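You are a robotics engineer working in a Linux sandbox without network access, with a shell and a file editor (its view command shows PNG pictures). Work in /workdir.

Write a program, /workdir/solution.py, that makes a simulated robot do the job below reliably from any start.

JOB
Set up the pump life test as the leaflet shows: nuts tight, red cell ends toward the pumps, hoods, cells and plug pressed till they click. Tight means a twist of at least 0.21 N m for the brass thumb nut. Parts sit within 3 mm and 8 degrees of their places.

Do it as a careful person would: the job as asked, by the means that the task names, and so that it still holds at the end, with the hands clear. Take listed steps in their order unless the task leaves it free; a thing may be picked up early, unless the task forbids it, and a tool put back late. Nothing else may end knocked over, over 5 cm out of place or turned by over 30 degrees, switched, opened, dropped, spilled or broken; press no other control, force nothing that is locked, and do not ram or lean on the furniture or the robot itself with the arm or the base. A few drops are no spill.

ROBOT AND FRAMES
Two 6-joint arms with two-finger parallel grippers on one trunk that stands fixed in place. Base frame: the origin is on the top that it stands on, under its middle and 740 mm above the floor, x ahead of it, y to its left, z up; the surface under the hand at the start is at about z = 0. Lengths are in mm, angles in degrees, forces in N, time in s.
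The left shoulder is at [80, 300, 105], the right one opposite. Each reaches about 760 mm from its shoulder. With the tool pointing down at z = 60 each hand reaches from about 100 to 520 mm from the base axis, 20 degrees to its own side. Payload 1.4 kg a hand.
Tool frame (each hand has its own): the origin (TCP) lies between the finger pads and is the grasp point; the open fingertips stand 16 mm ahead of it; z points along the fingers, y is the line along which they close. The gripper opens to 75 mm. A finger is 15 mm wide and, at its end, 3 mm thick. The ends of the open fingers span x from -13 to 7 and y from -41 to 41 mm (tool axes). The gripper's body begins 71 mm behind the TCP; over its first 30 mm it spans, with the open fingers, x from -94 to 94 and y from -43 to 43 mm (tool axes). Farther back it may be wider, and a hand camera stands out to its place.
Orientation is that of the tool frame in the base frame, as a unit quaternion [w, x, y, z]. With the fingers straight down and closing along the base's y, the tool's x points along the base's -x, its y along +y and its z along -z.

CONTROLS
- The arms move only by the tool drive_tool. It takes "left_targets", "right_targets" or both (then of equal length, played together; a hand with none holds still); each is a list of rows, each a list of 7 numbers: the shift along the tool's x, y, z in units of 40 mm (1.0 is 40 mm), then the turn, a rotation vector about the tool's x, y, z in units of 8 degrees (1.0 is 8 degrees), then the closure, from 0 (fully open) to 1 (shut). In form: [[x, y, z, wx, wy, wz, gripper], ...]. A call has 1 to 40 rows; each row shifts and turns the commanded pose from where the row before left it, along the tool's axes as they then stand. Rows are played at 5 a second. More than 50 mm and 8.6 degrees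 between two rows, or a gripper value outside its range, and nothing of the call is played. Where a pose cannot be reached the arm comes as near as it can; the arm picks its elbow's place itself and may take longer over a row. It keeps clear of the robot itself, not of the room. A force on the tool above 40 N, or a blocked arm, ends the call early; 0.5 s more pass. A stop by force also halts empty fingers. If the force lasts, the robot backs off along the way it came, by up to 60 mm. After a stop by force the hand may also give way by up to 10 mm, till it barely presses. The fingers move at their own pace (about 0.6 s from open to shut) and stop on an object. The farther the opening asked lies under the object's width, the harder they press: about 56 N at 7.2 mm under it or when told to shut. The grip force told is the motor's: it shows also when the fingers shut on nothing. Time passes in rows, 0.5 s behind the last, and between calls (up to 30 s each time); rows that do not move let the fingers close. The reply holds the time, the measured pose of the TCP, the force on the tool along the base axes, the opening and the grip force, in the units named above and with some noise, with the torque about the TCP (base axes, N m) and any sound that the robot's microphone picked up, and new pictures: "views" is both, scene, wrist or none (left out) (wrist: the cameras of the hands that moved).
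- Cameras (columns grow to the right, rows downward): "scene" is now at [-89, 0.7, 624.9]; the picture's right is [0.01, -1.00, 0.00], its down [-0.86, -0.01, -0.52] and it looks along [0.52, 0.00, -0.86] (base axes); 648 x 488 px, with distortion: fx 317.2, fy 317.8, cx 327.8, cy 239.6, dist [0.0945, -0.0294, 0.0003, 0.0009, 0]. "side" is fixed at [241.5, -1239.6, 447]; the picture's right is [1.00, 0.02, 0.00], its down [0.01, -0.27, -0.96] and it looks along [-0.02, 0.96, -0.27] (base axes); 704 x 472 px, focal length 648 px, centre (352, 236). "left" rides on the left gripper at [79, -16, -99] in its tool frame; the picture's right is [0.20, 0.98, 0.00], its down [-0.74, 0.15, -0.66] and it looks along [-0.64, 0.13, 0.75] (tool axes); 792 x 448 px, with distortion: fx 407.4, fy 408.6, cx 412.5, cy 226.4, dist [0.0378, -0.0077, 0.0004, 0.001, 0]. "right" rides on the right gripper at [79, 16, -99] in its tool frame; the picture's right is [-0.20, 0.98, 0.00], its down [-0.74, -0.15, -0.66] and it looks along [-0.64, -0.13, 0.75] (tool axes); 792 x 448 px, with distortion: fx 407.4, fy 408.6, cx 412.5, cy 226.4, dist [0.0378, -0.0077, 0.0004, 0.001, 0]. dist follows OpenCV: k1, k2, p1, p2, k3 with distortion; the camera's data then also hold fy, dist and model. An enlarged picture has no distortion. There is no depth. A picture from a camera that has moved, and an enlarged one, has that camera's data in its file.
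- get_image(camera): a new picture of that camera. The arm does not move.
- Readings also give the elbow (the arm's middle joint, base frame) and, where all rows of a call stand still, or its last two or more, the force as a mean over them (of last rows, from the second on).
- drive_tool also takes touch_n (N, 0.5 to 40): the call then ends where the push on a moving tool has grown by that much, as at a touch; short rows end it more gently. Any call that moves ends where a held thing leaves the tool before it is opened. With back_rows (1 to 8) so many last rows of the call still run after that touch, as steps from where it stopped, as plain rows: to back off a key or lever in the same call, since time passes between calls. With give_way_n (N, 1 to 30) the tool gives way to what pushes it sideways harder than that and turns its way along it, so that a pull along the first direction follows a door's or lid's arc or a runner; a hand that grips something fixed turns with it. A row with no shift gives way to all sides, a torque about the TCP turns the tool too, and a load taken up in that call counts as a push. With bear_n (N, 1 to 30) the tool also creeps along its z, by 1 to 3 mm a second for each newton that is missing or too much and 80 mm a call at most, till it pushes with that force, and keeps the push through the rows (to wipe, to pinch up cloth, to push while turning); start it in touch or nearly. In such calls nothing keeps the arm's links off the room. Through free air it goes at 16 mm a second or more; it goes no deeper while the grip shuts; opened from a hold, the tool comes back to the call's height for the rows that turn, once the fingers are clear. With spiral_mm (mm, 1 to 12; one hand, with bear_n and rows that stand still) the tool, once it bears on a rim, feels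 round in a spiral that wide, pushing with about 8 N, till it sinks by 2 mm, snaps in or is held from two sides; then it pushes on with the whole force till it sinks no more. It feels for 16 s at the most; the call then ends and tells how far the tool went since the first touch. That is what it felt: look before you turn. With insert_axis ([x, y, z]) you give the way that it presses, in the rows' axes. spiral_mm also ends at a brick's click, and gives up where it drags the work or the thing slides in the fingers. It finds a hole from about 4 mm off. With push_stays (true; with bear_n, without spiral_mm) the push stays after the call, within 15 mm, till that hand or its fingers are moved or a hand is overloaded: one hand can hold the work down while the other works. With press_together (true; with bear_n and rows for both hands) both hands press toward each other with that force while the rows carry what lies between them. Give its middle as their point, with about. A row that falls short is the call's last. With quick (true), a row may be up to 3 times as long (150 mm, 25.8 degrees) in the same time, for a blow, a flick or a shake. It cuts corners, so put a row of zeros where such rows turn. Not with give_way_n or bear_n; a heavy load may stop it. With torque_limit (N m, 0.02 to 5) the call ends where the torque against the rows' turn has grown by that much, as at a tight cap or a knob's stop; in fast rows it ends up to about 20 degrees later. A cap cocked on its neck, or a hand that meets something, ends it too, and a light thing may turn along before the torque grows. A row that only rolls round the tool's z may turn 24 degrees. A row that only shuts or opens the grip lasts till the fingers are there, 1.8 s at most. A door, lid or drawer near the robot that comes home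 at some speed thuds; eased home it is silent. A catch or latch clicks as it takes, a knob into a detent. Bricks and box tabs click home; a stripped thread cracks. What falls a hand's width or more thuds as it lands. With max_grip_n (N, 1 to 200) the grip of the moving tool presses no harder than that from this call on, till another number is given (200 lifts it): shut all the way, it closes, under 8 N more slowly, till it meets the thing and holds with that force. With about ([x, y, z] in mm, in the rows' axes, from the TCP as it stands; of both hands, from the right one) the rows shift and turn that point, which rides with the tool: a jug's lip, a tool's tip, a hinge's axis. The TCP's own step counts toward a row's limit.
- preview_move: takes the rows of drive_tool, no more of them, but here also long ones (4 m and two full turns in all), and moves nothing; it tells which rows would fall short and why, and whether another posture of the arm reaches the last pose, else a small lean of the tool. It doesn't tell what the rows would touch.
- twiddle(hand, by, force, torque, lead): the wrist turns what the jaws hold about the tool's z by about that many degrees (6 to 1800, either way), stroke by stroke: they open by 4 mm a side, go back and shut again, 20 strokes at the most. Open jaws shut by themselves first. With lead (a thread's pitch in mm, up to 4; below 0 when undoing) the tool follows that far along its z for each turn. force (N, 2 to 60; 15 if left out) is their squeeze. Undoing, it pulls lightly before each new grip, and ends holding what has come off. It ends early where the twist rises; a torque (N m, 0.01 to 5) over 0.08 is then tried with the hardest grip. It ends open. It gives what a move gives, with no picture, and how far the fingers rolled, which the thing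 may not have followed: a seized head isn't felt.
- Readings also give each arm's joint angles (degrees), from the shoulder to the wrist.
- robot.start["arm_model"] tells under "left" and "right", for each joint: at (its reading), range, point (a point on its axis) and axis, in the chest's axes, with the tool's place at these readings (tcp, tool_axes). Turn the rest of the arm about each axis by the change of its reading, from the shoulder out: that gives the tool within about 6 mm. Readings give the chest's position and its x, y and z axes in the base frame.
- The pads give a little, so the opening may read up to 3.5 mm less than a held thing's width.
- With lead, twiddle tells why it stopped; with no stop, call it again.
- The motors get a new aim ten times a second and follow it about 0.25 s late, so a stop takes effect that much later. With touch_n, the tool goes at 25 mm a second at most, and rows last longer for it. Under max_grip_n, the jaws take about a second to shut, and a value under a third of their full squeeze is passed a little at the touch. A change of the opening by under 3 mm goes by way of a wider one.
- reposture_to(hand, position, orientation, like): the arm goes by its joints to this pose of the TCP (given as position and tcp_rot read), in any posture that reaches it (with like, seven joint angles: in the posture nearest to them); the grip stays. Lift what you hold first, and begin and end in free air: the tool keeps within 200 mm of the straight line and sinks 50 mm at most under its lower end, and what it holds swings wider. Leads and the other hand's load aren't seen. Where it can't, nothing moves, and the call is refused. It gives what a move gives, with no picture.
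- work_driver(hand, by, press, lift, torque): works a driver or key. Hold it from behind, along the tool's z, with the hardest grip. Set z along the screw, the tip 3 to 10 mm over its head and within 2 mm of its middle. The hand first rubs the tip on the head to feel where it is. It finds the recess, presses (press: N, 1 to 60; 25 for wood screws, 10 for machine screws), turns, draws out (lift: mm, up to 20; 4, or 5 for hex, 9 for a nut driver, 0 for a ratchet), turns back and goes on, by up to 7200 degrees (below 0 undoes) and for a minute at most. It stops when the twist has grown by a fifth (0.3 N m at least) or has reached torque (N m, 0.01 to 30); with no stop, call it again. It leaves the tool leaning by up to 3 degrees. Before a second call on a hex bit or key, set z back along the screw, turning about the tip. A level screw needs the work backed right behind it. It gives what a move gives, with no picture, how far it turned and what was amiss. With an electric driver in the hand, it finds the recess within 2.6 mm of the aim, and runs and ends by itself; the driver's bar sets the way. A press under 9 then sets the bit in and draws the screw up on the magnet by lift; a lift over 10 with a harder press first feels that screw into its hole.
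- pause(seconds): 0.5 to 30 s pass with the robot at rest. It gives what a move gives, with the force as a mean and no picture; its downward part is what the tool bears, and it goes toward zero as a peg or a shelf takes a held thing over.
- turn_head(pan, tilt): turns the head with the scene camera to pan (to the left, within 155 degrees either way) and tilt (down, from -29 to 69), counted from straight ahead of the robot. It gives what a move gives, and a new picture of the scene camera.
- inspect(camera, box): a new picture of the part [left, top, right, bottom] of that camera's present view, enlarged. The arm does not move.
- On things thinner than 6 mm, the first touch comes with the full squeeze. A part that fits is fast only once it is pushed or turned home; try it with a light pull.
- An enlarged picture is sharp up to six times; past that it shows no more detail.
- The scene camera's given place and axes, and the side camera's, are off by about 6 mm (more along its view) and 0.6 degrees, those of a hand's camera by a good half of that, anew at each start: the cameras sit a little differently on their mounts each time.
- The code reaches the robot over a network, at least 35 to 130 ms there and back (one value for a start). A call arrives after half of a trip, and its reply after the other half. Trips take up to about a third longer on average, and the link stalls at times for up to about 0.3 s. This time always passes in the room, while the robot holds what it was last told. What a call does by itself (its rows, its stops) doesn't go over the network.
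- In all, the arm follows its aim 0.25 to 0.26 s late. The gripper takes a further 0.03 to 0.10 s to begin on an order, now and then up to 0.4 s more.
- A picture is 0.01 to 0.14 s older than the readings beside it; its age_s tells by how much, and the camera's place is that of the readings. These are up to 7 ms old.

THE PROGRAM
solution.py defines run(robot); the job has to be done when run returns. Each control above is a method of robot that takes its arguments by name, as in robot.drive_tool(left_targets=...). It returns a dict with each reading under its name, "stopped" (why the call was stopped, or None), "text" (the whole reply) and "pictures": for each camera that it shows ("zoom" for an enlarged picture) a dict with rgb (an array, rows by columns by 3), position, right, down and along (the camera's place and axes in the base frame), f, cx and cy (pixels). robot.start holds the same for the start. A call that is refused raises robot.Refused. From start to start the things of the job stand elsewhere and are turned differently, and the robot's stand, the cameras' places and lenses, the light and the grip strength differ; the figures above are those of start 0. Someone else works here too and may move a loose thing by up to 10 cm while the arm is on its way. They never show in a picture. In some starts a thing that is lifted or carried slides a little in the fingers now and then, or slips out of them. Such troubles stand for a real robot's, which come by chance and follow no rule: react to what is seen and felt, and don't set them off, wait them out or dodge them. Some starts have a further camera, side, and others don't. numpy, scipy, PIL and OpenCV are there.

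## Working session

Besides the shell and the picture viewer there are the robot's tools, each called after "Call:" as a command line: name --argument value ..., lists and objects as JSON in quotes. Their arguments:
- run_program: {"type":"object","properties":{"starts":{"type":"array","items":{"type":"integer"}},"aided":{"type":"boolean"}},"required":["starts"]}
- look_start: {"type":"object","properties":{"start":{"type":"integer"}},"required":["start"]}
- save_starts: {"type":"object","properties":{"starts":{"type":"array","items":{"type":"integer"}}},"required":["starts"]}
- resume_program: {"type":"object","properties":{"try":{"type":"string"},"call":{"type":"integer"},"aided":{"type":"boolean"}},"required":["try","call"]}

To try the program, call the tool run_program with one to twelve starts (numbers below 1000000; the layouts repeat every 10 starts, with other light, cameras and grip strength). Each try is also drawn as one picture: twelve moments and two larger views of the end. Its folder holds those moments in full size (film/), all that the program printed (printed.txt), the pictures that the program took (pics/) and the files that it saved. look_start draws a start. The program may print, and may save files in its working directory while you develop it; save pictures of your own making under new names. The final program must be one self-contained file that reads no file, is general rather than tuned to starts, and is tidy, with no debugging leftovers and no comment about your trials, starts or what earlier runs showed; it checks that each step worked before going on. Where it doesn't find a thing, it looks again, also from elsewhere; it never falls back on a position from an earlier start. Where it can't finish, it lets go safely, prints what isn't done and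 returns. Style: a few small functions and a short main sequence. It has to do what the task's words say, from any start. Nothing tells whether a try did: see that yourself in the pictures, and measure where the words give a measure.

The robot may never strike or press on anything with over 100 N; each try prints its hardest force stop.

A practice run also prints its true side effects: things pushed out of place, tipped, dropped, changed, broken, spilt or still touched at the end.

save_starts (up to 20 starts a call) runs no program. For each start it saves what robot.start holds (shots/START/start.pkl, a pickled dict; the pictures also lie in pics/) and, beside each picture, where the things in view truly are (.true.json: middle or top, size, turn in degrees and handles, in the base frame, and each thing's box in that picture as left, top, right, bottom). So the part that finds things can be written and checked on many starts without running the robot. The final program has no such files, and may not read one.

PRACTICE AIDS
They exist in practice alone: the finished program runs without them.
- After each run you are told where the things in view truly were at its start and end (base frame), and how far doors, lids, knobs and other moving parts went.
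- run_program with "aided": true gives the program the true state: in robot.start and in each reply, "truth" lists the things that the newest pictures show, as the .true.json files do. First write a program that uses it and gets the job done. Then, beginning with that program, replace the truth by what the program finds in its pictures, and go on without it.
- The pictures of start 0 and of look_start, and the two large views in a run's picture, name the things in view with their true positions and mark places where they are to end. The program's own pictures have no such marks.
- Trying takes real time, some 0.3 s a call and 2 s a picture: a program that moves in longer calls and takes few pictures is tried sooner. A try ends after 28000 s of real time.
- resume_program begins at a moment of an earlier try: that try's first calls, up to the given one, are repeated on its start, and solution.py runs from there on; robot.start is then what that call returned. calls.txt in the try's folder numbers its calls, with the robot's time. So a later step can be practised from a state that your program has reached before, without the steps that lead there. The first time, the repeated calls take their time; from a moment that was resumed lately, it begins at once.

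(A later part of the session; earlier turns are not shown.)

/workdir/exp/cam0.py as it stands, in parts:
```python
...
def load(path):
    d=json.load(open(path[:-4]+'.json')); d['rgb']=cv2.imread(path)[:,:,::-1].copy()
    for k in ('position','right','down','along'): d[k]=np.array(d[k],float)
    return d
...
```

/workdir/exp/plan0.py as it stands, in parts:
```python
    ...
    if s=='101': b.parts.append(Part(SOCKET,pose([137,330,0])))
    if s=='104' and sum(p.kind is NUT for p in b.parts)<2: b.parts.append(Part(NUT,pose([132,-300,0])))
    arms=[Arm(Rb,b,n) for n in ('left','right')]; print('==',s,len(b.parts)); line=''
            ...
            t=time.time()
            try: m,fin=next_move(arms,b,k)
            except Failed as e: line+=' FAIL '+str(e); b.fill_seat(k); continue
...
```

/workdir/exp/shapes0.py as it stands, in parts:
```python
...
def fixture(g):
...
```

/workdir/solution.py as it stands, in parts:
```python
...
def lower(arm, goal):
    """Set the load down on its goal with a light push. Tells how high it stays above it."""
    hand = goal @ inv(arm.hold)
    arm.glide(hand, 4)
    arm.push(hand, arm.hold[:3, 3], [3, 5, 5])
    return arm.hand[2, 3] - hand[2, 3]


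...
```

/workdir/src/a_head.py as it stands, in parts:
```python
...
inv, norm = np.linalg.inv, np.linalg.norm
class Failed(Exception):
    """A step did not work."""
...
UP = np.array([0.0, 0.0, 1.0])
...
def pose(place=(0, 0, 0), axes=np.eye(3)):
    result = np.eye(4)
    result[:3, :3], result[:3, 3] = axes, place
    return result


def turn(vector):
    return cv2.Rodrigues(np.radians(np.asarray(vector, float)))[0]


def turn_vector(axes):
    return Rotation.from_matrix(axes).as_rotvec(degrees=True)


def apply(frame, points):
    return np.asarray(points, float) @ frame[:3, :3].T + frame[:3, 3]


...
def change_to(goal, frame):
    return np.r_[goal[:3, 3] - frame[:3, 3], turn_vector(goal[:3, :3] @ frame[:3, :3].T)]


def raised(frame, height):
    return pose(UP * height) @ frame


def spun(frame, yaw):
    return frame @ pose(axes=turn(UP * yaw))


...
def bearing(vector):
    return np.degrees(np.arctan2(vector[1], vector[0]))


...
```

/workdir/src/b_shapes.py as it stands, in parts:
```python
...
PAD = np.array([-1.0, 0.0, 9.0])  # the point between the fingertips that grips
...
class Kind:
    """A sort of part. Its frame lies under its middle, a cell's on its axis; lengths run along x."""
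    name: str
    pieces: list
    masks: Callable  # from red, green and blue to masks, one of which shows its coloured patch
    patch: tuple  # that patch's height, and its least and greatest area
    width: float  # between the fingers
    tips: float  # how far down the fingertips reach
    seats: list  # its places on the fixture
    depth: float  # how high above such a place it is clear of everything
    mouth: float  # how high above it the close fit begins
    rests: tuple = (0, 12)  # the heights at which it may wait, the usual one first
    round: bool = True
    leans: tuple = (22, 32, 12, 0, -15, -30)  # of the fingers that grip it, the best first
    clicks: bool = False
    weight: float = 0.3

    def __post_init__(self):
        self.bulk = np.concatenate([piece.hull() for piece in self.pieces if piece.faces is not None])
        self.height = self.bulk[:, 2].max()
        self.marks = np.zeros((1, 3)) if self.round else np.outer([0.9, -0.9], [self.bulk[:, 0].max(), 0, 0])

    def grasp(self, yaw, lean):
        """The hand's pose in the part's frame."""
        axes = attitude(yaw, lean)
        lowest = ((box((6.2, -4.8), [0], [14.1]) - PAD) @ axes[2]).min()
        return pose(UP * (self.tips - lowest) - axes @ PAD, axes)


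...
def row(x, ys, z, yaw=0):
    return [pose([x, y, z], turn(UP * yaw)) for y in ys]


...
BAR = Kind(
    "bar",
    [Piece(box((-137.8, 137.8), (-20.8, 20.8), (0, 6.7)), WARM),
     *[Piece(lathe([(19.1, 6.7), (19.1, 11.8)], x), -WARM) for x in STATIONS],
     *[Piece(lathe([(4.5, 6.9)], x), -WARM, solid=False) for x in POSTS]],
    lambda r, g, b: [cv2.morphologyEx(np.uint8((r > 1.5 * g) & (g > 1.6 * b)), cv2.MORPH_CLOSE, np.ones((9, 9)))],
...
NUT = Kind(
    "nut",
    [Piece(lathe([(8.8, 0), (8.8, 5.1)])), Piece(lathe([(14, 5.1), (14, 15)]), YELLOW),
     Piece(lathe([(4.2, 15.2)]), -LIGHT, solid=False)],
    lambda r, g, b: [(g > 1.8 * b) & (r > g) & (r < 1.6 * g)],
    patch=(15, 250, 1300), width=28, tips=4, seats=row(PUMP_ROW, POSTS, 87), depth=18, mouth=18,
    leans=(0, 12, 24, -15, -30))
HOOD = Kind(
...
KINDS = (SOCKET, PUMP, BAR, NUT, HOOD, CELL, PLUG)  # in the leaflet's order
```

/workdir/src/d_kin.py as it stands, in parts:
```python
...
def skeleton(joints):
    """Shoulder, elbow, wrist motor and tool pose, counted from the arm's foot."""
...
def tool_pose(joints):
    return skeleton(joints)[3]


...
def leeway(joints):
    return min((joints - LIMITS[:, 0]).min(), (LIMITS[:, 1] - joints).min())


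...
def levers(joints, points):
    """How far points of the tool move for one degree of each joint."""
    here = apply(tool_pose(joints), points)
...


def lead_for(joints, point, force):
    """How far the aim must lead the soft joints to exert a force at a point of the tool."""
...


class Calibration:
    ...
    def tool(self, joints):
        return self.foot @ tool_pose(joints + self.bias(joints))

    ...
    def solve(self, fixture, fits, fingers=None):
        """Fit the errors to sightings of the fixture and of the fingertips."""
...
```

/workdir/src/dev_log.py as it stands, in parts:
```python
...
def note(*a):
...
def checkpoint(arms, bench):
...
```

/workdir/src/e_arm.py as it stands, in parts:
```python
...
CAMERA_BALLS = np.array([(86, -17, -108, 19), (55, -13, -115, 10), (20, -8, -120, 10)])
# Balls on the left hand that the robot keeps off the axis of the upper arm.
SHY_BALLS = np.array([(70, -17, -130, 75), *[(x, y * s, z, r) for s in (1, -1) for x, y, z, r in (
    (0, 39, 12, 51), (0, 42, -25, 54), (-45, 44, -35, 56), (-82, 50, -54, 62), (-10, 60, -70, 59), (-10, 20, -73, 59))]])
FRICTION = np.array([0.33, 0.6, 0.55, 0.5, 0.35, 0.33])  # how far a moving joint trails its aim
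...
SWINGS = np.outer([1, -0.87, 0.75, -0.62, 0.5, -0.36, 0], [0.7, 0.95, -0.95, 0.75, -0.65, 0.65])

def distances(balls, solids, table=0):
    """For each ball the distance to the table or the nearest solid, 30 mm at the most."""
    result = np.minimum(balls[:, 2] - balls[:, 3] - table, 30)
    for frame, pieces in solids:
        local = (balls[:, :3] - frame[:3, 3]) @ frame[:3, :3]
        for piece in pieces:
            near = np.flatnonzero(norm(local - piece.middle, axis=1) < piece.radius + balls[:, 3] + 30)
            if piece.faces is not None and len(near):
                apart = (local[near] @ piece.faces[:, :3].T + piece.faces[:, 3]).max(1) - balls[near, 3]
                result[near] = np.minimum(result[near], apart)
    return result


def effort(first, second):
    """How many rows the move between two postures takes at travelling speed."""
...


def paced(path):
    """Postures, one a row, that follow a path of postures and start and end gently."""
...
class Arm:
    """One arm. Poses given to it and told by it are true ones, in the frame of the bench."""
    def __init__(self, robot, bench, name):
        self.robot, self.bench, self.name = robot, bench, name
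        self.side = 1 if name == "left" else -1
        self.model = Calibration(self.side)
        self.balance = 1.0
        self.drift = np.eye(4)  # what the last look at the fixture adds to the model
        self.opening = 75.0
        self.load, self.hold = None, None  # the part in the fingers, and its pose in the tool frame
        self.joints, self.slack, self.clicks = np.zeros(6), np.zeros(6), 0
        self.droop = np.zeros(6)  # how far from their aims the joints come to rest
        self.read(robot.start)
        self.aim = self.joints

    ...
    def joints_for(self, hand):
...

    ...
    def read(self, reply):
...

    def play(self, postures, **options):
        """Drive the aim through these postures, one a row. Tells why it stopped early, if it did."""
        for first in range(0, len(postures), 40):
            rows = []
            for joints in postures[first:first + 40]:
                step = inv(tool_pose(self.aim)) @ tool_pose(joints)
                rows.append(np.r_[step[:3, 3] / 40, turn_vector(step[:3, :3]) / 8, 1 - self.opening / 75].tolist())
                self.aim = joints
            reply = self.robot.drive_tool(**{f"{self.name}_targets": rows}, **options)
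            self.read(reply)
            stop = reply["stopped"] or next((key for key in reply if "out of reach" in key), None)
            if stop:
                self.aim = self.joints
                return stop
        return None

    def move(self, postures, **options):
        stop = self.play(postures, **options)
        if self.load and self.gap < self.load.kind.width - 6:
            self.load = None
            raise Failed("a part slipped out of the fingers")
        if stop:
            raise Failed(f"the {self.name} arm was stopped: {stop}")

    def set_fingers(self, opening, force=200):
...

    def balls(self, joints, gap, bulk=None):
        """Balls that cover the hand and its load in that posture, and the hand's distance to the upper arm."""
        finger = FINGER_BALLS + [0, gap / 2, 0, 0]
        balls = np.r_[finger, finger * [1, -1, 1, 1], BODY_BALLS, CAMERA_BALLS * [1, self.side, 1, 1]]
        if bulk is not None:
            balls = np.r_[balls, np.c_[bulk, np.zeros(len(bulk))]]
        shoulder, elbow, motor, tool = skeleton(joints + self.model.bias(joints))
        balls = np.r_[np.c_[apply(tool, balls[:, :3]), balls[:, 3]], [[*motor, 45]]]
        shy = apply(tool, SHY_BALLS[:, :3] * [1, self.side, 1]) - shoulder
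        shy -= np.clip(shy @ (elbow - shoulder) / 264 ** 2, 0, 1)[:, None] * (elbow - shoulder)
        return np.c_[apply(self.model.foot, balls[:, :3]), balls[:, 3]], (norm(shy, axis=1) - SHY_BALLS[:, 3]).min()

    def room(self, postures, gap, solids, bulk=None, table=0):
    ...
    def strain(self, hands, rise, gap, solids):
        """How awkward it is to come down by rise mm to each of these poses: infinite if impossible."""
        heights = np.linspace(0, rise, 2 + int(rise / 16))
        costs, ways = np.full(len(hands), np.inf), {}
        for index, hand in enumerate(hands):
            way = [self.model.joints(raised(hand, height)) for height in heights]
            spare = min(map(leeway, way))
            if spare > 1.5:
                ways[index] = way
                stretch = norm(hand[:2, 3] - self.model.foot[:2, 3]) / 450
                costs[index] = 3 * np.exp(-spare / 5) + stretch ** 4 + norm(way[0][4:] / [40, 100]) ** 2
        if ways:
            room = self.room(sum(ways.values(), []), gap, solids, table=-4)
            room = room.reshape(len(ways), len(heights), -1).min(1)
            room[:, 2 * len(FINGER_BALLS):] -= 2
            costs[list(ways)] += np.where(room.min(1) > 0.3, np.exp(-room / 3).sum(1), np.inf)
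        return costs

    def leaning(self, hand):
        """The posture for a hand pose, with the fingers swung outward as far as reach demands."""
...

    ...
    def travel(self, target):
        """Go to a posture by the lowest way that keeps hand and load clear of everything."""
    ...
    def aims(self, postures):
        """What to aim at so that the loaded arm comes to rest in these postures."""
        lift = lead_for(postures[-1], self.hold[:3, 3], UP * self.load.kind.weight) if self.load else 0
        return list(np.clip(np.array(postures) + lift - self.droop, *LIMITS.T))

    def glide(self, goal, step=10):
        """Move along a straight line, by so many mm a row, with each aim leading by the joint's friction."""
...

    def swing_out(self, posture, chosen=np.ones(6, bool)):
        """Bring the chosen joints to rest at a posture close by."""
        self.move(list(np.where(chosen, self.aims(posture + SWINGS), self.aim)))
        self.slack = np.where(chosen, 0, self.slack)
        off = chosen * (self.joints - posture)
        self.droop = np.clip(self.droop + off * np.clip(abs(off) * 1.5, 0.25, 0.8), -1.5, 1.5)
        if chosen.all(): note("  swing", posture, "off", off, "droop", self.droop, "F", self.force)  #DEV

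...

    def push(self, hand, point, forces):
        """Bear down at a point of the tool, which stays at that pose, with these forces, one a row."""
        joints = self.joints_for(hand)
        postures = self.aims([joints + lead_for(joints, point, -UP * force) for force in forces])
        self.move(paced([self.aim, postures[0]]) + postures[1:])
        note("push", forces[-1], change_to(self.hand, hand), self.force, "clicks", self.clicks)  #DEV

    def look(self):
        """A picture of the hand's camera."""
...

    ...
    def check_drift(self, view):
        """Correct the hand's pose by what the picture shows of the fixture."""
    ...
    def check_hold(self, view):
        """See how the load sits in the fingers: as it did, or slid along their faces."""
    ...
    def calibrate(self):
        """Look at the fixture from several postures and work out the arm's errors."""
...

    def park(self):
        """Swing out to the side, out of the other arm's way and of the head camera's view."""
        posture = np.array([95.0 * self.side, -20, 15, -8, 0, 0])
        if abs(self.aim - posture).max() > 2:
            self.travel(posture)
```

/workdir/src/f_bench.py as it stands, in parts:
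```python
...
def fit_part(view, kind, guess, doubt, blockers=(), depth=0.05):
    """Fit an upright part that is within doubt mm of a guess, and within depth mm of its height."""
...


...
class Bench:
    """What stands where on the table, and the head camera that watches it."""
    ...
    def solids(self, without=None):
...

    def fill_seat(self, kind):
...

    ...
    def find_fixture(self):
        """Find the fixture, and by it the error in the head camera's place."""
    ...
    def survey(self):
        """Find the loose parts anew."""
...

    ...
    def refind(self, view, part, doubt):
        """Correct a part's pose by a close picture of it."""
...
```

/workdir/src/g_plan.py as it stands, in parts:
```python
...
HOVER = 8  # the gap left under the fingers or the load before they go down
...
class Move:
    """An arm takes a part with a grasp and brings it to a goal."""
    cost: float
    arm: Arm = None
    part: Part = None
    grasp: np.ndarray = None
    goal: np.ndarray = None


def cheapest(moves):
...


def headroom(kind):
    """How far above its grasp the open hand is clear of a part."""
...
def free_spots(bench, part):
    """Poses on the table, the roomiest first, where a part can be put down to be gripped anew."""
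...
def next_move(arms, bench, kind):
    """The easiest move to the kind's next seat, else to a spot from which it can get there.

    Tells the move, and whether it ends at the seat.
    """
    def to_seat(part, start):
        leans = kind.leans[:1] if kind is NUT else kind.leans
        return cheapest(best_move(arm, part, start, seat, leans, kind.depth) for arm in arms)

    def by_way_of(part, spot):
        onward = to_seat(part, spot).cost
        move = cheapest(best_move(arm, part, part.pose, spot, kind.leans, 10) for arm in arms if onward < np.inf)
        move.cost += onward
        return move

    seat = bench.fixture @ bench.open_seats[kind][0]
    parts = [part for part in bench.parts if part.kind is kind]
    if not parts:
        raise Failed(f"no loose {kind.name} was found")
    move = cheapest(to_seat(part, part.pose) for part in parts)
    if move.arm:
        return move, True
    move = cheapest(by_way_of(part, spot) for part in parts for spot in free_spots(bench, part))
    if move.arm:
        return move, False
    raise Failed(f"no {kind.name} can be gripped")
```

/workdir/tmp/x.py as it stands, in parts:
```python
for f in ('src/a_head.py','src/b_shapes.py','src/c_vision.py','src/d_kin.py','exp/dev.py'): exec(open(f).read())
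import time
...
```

```bash
cd /workdir && python3 - <<'E'
s=open('src/e_arm.py').read()
s=s.replace('''# Balls on the left hand that the robot keeps off the axis of the upper arm.
SHY_BALLS = np.array([(70, -17, -130, 75), *[''','''# Balls on the left hand that the robot keeps off the axes of its upper arms.
SHY_BALLS = np.array([(70, -17, -130, 75), (-44, 0, -200, 88), *[''')
s=s.replace('''

def distances(''','''ALL_JOINTS = np.ones(6, bool)
PARKED = np.array([95.0, -20, 15, -8, 0, 0])  # the left arm, out of the way and of the head camera's view


def off_segment(points, start, end):
    along = np.clip((points - start) @ (end - start) / norm(end - start) ** 2, 0, 1)
    return norm(points - start - np.outer(along, end - start), axis=1)


def distances(''',1)
s=s.replace('''        self.droop = np.zeros(6)  # how far from their aims the joints come to rest
''','''        self.other_arm = (np.array(skeleton(PARKED)[:2]) + [0, 600, 0]) * [1, -self.side, 1]
        self.mishaps = []  # hand poses of moves that failed
''')
a=s.index('    def play('); b=s.index('    def move(')
s=s[:a]+'''    def play(self, postures, **options):
        """Drive the aim through these postures, one a row. Tells why it stopped early, if it did."""
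        rows, longest = [], 3 if options.get("quick") else 1.1
        for posture in postures:
            for joints in np.linspace(self.aim, posture, 2 + int(effort(self.aim, posture) / longest))[1:]:
                step = inv(tool_pose(self.aim)) @ tool_pose(joints)
                rows.append(np.r_[step[:3, 3] / 40, turn_vector(step[:3, :3]) / 8, 1 - self.opening / 75].tolist())
                self.aim = joints
        for first in range(0, len(rows), 40):
            reply = self.robot.drive_tool(**{f"{self.name}_targets": rows[first:first + 40]}, **options)
            self.read(reply)
            stop = reply["stopped"] or next((key for key in reply if "out of reach" in key), None)
            if stop:
                self.aim = self.joints
                return stop
        return None

'''+s[b:]
s=s.replace('''        shy = apply(tool, SHY_BALLS[:, :3] * [1, self.side, 1]) - shoulder
        shy -= np.clip(shy @ (elbow - shoulder) / 264 ** 2, 0, 1)[:, None] * (elbow - shoulder)
        return np.c_[apply(self.model.foot, balls[:, :3]), balls[:, 3]], (norm(shy, axis=1) - SHY_BALLS[:, 3]).min()
''','''        shy = apply(tool, SHY_BALLS[:, :3] * [1, self.side, 1])
        apart = np.minimum(off_segment(shy, shoulder, elbow), off_segment(shy, *self.other_arm) - 10) - SHY_BALLS[:, 3]
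        return np.c_[apply(self.model.foot, balls[:, :3]), balls[:, 3]], apart.min()
''').replace("distance to the upper arm.","distance to the upper arms.")
s=s.replace('''                costs[index] = 3 * np.exp(-spare / 5) + stretch ** 4 + norm(way[0][4:] / [40, 100]) ** 2
''','''                repeats = sum(norm(change_to(hand, mishap)) < 25 for mishap in self.mishaps)
                costs[index] = 3 * np.exp(-spare / 5) + stretch ** 4 + norm(way[0][4:] / [40, 100]) ** 2 + 2 * repeats
''')
s=s.replace(' + lift - self.droop,',' + lift,')
a=s.index('    def swing_out('); b=s.index('    def push(')
s=s[:a]+'''    def swing_out(self, posture, chosen=ALL_JOINTS):
        """Bring the chosen joints to rest at a posture close by. Tells by how much they missed it.

        Rows only shift the robot's aim, and a stop resets it; where the joints rest shows where it is.
        """
        self.move(np.where(chosen, self.aims(posture + SWINGS), self.aim))
        self.slack = np.where(chosen, 0, self.slack)
        off = chosen * (self.joints - posture)
        self.aim = self.aim + off * np.clip(abs(off) * 1.3, 0.2, 0.9)
        if chosen.all(): note("  swing", posture, "off", off, "F", self.force)  #DEV
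        return abs(off).max()

    def reach(self, posture):
        """Travel to a posture and come to rest there."""
        self.travel(posture)
        if self.swing_out(posture) > 0.7:
            self.swing_out(posture)

    def settle(self, goal, points=(PAD,), across=2.0, along=1.2, course=UP):
        """Correct the pose, by as few joints as will do, till these points of the tool are near enough."""
        exact = self.joints_for(goal)
        weigh = np.eye(3) / across + np.outer(course, course) * (1 / along - 1 / across)
        for _ in range(8):
            miss = (apply(goal, points) - apply(self.hand, points)) @ weigh
            upright = norm(change_to(goal, self.hand)[3:]) < 1.2
            note("  settle", norm(miss, axis=1).max(), change_to(goal, self.hand), exact - self.joints)  #DEV
            if upright and norm(miss, axis=1).max() < 1:
                return
            for chosen in np.array([[0, 0, 0, 1, 1, 1], [0, 1, 0, 1, 1, 1], ALL_JOINTS], bool):
                slopes = (levers(self.joints, points) @ weigh).reshape(6, -1) * chosen[:, None]
                rest = miss.ravel() - (exact - self.joints) @ slopes
                extra = np.linalg.solve(slopes @ slopes.T + np.eye(6) / 2, slopes @ rest)
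                if upright and abs(rest - extra @ slopes).max() < 0.6 and norm(extra[3:]) < 0.75:
                    break
            self.swing_out(exact + extra, chosen)
        if norm(goal[:3, 3] - self.hand[:3, 3]) > 5:
            raise Failed(f"something is in the {self.name} hand's way")

    def dip(self, goal, points, rise, depth):
        """Bring tool points down through a pose by the shoulder alone, which keeps them on course.

        Tells how far they got beyond it.
        """
        joints = self.joints_for(goal)
        course = levers(joints, points)[1].mean(0)
        down = np.array([0, -1 / course[2], 0, 0, 0, 0])
        over = self.drift @ self.model.tool(joints - down * rise)
        if norm(over[:3, 3] - self.hand[:3, 3]) > 5:
            self.glide(over)
        self.settle(over, points, across=0.7, along=4, course=course / norm(course))
        way = (apply(self.hand, points) - apply(goal, points))[:, 2].mean() + depth
        first = np.where(down, self.aims([self.joints + FRICTION])[0], self.aim)
        self.move([first + down * min(mm, way) for mm in np.arange(3, way + 6, 3)])
        return (apply(goal, points) - apply(self.hand, points))[:, 2].mean()

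'''+s[b:]
a=s.index('    def park(')
s=s[:a]+'''    def park(self):
        posture = PARKED * [self.side, 1, 1, 1, 1, 1]
        if abs(self.aim - posture).max() > 3:
            self.reach(posture)


'''
open('src/e_arm.py','w').write(s)

s=open('src/b_shapes.py').read()
s=s.replace('leans: tuple = (22, 32, 12, 0, -15, -30)','leans: tuple = (22, 32, 12, 0, -15, -30, 40, -42)').replace('leans=(0, 12, 24, -15, -30))','thread=7.5, leans=(0, 12, 24, -15, -30, 38, -42))')
s=s.replace('''    weight: float = 0.3
''','''    thread: float = 0  # how far it is screwed down
    weight: float = 0.3
''')
open('src/b_shapes.py','w').write(s)
E
cat > src/h_job.py <<'E'
# ---------------------------------------------------------------- handling

def best_opening(arm, part, hand):
    """The opening that keeps the fingers farthest from a part and from its neighbours."""
    gaps = part.kind.width + np.arange(7, 28, 3)
    return min(gaps, key=lambda gap: arm.strain([hand], 0, gap, arm.bench.solids())[0])


def grip(arm, part, hand):
    """Close the fingers on a part. Where they meet its tray go a little higher, where nothing, lower."""
    opening = best_opening(arm, part, hand)
    for attempt in range(3):
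        arm.set_fingers(opening)
        if attempt == 0:
            arm.settle(raised(hand, headroom(part.kind)), along=5)
            arm.glide(raised(hand, 1))
        arm.settle(hand)
        arm.set_fingers(0, 40)
        note("gripped", part.kind.name, arm.gap, arm.squeeze, change_to(arm.hand, hand))  #DEV
        excess = arm.gap + 1 - part.kind.width
        if abs(excess) < 2:
            arm.bench.parts.remove(part)
            arm.load, arm.hold = part, inv(arm.hand) @ part.pose
            arm.hold[1, 3] = 0
            return
        hand = raised(hand, 1.8 * np.sign(excess))
    raise Failed(f"the fingers missed the {part.kind.name}")


def pick(arm, part, grasp):
    """Look where the part is now, grip it and lift it."""
    arm.opening = 75
    for doubt in (12, 4, 4):
        over = raised(part.pose @ grasp, headroom(part.kind))
        arm.reach(arm.model.joints(over))
        arm.bench.refind(arm.look(), part, doubt)
        if norm((part.pose @ grasp - over)[:2, 3]) < 4:
            break
    grip(arm, part, part.pose @ grasp)
    lifted = raised(arm.hand, 18)
    arm.glide(lifted)
    if arm.hand[2, 3] < lifted[2, 3] - 12:
        arm.load = None
        raise Failed(f"the {part.kind.name} does not come up")


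def line_up(arm, goal):
    """Bring the load near a pose, and see where it and the fixture truly are."""
    arm.reach(arm.model.joints(goal @ inv(arm.hold)))
    for _ in range(3):
        view = arm.look()
        arm.check_drift(view)
        arm.check_hold(view)
        miss = change_to(goal, arm.hand @ arm.hold)
        note("line up", miss)  #DEV
        if norm(miss[:2]) < 3.5 and norm(miss[3:]) < 1.5:
            return
        arm.glide(goal @ inv(arm.hold))
        arm.swing_out(arm.joints_for(goal @ inv(arm.hold)))


def press(arm, goal, till_click=False):
    """Push the load down, ever harder, till it is home. Tells whether it got there."""
    hand, foot = goal @ inv(arm.hold), arm.hold[:3, 3]
    if arm.hand[2, 3] > hand[2, 3] + 2:
        arm.glide(hand, 4)
    for force in (5, 9, 13, 17, 22) if till_click else (5, 9, 13):
        arm.push(hand, foot, [force - 2, force, force])
        above = arm.hand[2, 3] - hand[2, 3]
        home = arm.clicks and above < 4 if till_click else above < 2.5
        if home:
            break
    if force > 5:
        arm.push(hand, foot, [4])
    note("PRESSED", arm.load.kind.name, home, force, change_to(arm.hand @ arm.hold, goal))  #DEV
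    return home


def insert(arm, goal):
    """Bring the load into its seat. Where it catches, lift it and try a little aside."""
    kind = arm.load.kind
    for attempt in range(10):
        if attempt % 2 == 0:
            line_up(arm, raised(goal, kind.depth + HOVER))
        aside = turn(UP * attempt * 137) @ [0.5 * attempt ** 0.5 * (attempt > 1), 0, kind.mouth]
        hand = pose(aside) @ goal @ inv(arm.hold)
        arm.clicks = 0
        sunk = arm.dip(hand, apply(arm.hold, kind.marks), HOVER - 1, 8)
        note("DIP", kind.name, attempt, sunk, change_to(arm.hand @ arm.hold, goal))  #DEV
        if sunk > 2.2 and press(arm, raised(goal, kind.thread), kind.clicks):
            return
        arm.look()  #DEV
        arm.glide(raised(hand, HOVER), 6)
    raise Failed(f"the {kind.name} does not go into its place")


def release(arm, opening):
    """Open the fingers without pulling at what they hold."""
    arm.load = None
    arm.move([arm.joints])
    arm.set_fingers(opening)


def let_go(arm, kind):
    hand = arm.hand
    release(arm, kind.width + 9)
    arm.glide(raised(hand, headroom(kind)))


def put_down(arm, spot):
    part = arm.load
    line_up(arm, raised(spot, 10 + HOVER))
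    if not press(arm, spot):
        raise Failed(f"something is in the way of the {part.kind.name}")
    part.pose = spot
    arm.bench.parts.append(part)
    let_go(arm, part.kind)


# ---------------------------------------------------------------- nuts

def wind(arm, goal, yaws, push=0, **options):
    """Turn the hand round a nut's axis through these yaws. Tells whether a rising twist stopped it."""
    postures = [arm.joints_for(raised(goal, 2) @ NUT.grasp(yaw, 0)) for yaw in yaws]
    stop = arm.play(arm.aims([joints + lead_for(joints, PAD, -UP * push) for joints in postures]),
                    quick=True, **options)
    if stop and "torque" not in stop:
        raise Failed(f"the {arm.name} arm was stopped: {stop}")
    return bool(stop)


def stroke_yaws(arm, goal):
    """The yaws round a nut that the wrist allows, clockwise, and the index of the present one."""
    now = bearing((inv(goal) @ arm.hand)[:3, 1]) - 90
    yaws = [yaw for yaw in now - arm.joints[5] + np.arange(135, -136, -15)
            if leeway(arm.joints_for(goal @ NUT.grasp(yaw, 0))) > 3]
    return yaws, np.argmin(abs(yaws - now))


def regrip(arm, goal, share, force):
    """Let go of the nut and grip it anew, at that share of a stroke."""
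    release(arm, NUT.width + 11)
    yaws, now = stroke_yaws(arm, goal)
    first = int(share * len(yaws))
    wind(arm, goal, np.linspace(yaws[now], yaws[first], 2 + abs(now - first) * 3 // 4))
    arm.settle(raised(goal, 2) @ NUT.grasp(yaws[first], 0), across=3, along=2)
    arm.set_fingers(0, force)
    if abs(arm.gap - NUT.width) > 4:
        raise Failed("the nut is not on its stud")


def tighten(arm, goal):
    """Turn the nut in small steps with a hard grip. Tells whether the twist came well over the one asked."""
    regrip(arm, goal, 0.35, 200)
    start = bearing((inv(goal) @ arm.hand)[:3, 1]) - 90
    for angle in range(3, 70, 3):
        wind(arm, goal, [start - angle] * 4)
        note("tighten", angle, arm.torque, arm.gap)  #DEV
        if arm.torque[2] > TIGHT:
            return True
    return False


def screw(arm, goal):
    """Run the nut down its stud with a light grip till it meets the bar, then tighten it."""
    arm.set_fingers(0, 15)
    for stroke in range(22):
        yaws, now = stroke_yaws(arm, goal)
        met = wind(arm, goal, yaws[now:], push=3, torque_limit=0.15)
        note("stroke", stroke, len(yaws[now:]), met, change_to(arm.hand, goal)[:3], arm.torque, arm.force, arm.gap)  #DEV
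        if (met or stroke > 13) and tighten(arm, goal):
            return
        regrip(arm, goal, 0, 15)
    raise Failed("the nut does not get tight")


TIGHT = 0.48  # N m as the motors tell it: the 0.21 asked for, the joints' friction and a margin


# ---------------------------------------------------------------- the job

def seat(arm, goal):
    kind = arm.load.kind
    insert(arm, goal)
    if kind.thread:
        screw(arm, goal)
    arm.bench.fill_seat(kind)
    let_go(arm, kind)
    arm.opening = 75  #DEV
    arm.swing_out(arm.joints)  #DEV
    view = arm.look()  #DEV
    arm.check_drift(view)  #DEV
    fit = fit_part(view, kind, goal, 1, [(arm.bench.fixture, arm.bench.assembly[:-len(kind.pieces)])], depth=5)  #DEV
    note("SEATED", kind.name, fit.support, change_to(fit.pose, goal))  #DEV


def carry_out(move, arms):
    for arm in arms:
        if arm is not move.arm:
            arm.park()
    try:
        pick(move.arm, move.part, move.grasp)
        (seat if move.final else put_down)(move.arm, move.goal)
    except Failed:
        move.arm.mishaps += [move.part.pose @ move.grasp, move.goal @ move.grasp]
        raise


def set_aside(arm):
    """Put the load down wherever that is easiest."""
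    part, bench = arm.load, arm.bench
    spots = [part.pose] if part.kind is BAR else [
        spun(spot, yaw) for spot in free_spots(bench, part) for yaw in range(0, 360, 30 if part.kind.round else 360)]
    costs = arm.strain([spot @ inv(arm.hold) for spot in spots], 20, part.kind.width + 5, bench.solids())
    put_down(arm, spots[costs.argmin()])


def withdraw(arm):
    """After a failed step: get the hand free and empty, and park it."""
    for _ in range(4):
        try:
            if not arm.load and arm.gap < 60:
                release(arm, arm.gap + 12)
            if arm.hand[2, 3] < 150:
                arm.glide(arm.model.tool(arm.leaning(raised(arm.hand, 30))))
                arm.swing_out(arm.joints)
            if arm.load:
                set_aside(arm)
            arm.park()
            return
        except Failed as trouble:
            print(f"While withdrawing, {trouble}.")
            note("FAILED withdraw", trouble)  #DEV


def fit_all(kind, arms, bench):
    """Seat all parts of a kind. After a failure, clear the hands, look at the table and go on."""
    failures = 0
    while bench.open_seats[kind]:
        try:
            checkpoint(arms, bench)  #DEV
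            move = next_move(arms, bench, kind)
            note("MOVE", kind.name, move.arm.name, move.final, move.cost, move.part.pose[:3, 3], move.goal[:3, 3], "lean", np.degrees(np.arcsin(-move.grasp[2, 0])))  #DEV
            carry_out(move, arms)
        except Failed as trouble:
            note("FAILED", trouble, [f.name for f in traceback.extract_tb(trouble.__traceback__)])  #DEV
            failures += 1
            for arm in arms:
                withdraw(arm)
            if failures > 4:
                raise
            bench.survey()


def prepare(robot):
    bench = Bench(robot)
    bench.find_fixture()
    arms = [Arm(robot, bench, name) for name in ("left", "right")]
    for arm in arms:
        arm.move(paced([arm.aim] + [arm.leaning(raised(arm.hand, height)) for height in (15, 30, 50, 70)]))
        arm.park()
    bench.survey()
    for arm in arms:
        arm.calibrate()
        arm.park()
    return arms, bench


def run(robot):
    arms, bench = prepare(robot)
    for kind in ORDER:
        try:
            fit_all(kind, arms, bench)
        except Failed as trouble:
            note("GIVEUP", kind.name, trouble)
            print("Not done:", kind.name, trouble)
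    for arm in arms:
        arm.park()
    bench.look(bench.fixture[:3, 3] + [30, 0, 30], 170)
    note("ALLDONE", {k.name: len(v) for k, v in bench.open_seats.items() if v})
ORDER = KINDS  #DEV
E
python3 - <<'E'
s=open('/workdir/src/g_plan.py').read()
s=s.replace('''    goal: np.ndarray = None
''','''    goal: np.ndarray = None
    final: bool = True  # whether the goal is the part's seat
''').replace('''    """The easiest move to the kind's next seat, else to a spot from which it can get there.

    Tells the move, and whether it ends at the seat.
    """''','''    """The easiest move to the kind's next seat, else to a spot from which it can get there."""''').replace('''        move.cost += onward
''','''        move.cost, move.final = move.cost + onward, False
''')
a=s.index('    if move.arm:\n        return move, True')
s=s[:a]+'''    if move.cost > 5:
        move = cheapest([move, *[by_way_of(part, spot) for part in parts for spot in free_spots(bench, part)]])
    if not move.arm:
        raise Failed(f"no {kind.name} can be gripped")
    return move


'''
s=s.replace("move.cost + onward, False","move.cost + onward + 1, False")
open('/workdir/src/g_plan.py','w').write(s)
s=open('/workdir/exp/plan0.py').read().replace('try: m,fin=next_move(arms,b,k)','try: m=next_move(arms,b,k); fin=m.final').replace('[132,-300,0]','[130,-295,0]')
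open('/workdir/exp/plan0.py','w').write(s)
E
python3 tools/build.py; (python3 exp/plan0.py 101 104 > tmp/p1.txt &  python3 exp/plan0.py 105 > tmp/p2.txt; wait); grep -e == -e nut -e FAIL -e socket tmp/p1.txt tmp/p2.txt -h
```

```text
1426 lines
== 101 20
 socket [l [269 277] L22 y4>-90 c1.3] [l [196 254] L22 y14>-60 c1.0] [l [132 221] L0 y-1>-75 c2.4] [l via[120 105] [137 330] L-30 y75>-90 c6.3 3s] [l [120 105] L12 y-75>-75 c1.7]
 nut [r via[120   0] [ 320 -291] L0 y3>75 c4.3 4s] [l [120   0] L0 y-75>-15 c2.3] [r [ 311 -150] L0 y-8>90 c3.0]
== 104 20
 socket [l [216 326] L22 y49>-90 c1.6] [l [213 264] L22 y27>-60 c1.1] [l [287 297] L22 y-38>-45 c1.2] [l [129 197] L12 y-19>-75 c1.9]
 nut [r via[120  45] [ 276 -287] L0 y-4>75 c4.4 3s] [l [120  45] L0 y-90>-15 c2.3] [r via[ 225 -285] [ 151 -315] L-15 y-55>0 c6.0] [r [ 225 -285] L0 y-15>90 c2.7]
== 105 20
 socket [l [287 290] L22 y5>-90 c1.4] [l [172 142] L22 y-34>-45 c1.0] [l [215 308] L22 y46>-45 c1.1] [l [148 254] L-15 y19>-90 c3.4]
 nut [l [ 102 -157] L0 y-12>0 c4.3] [r [ 370 -314] L0 y3>-45 c3.4]
```

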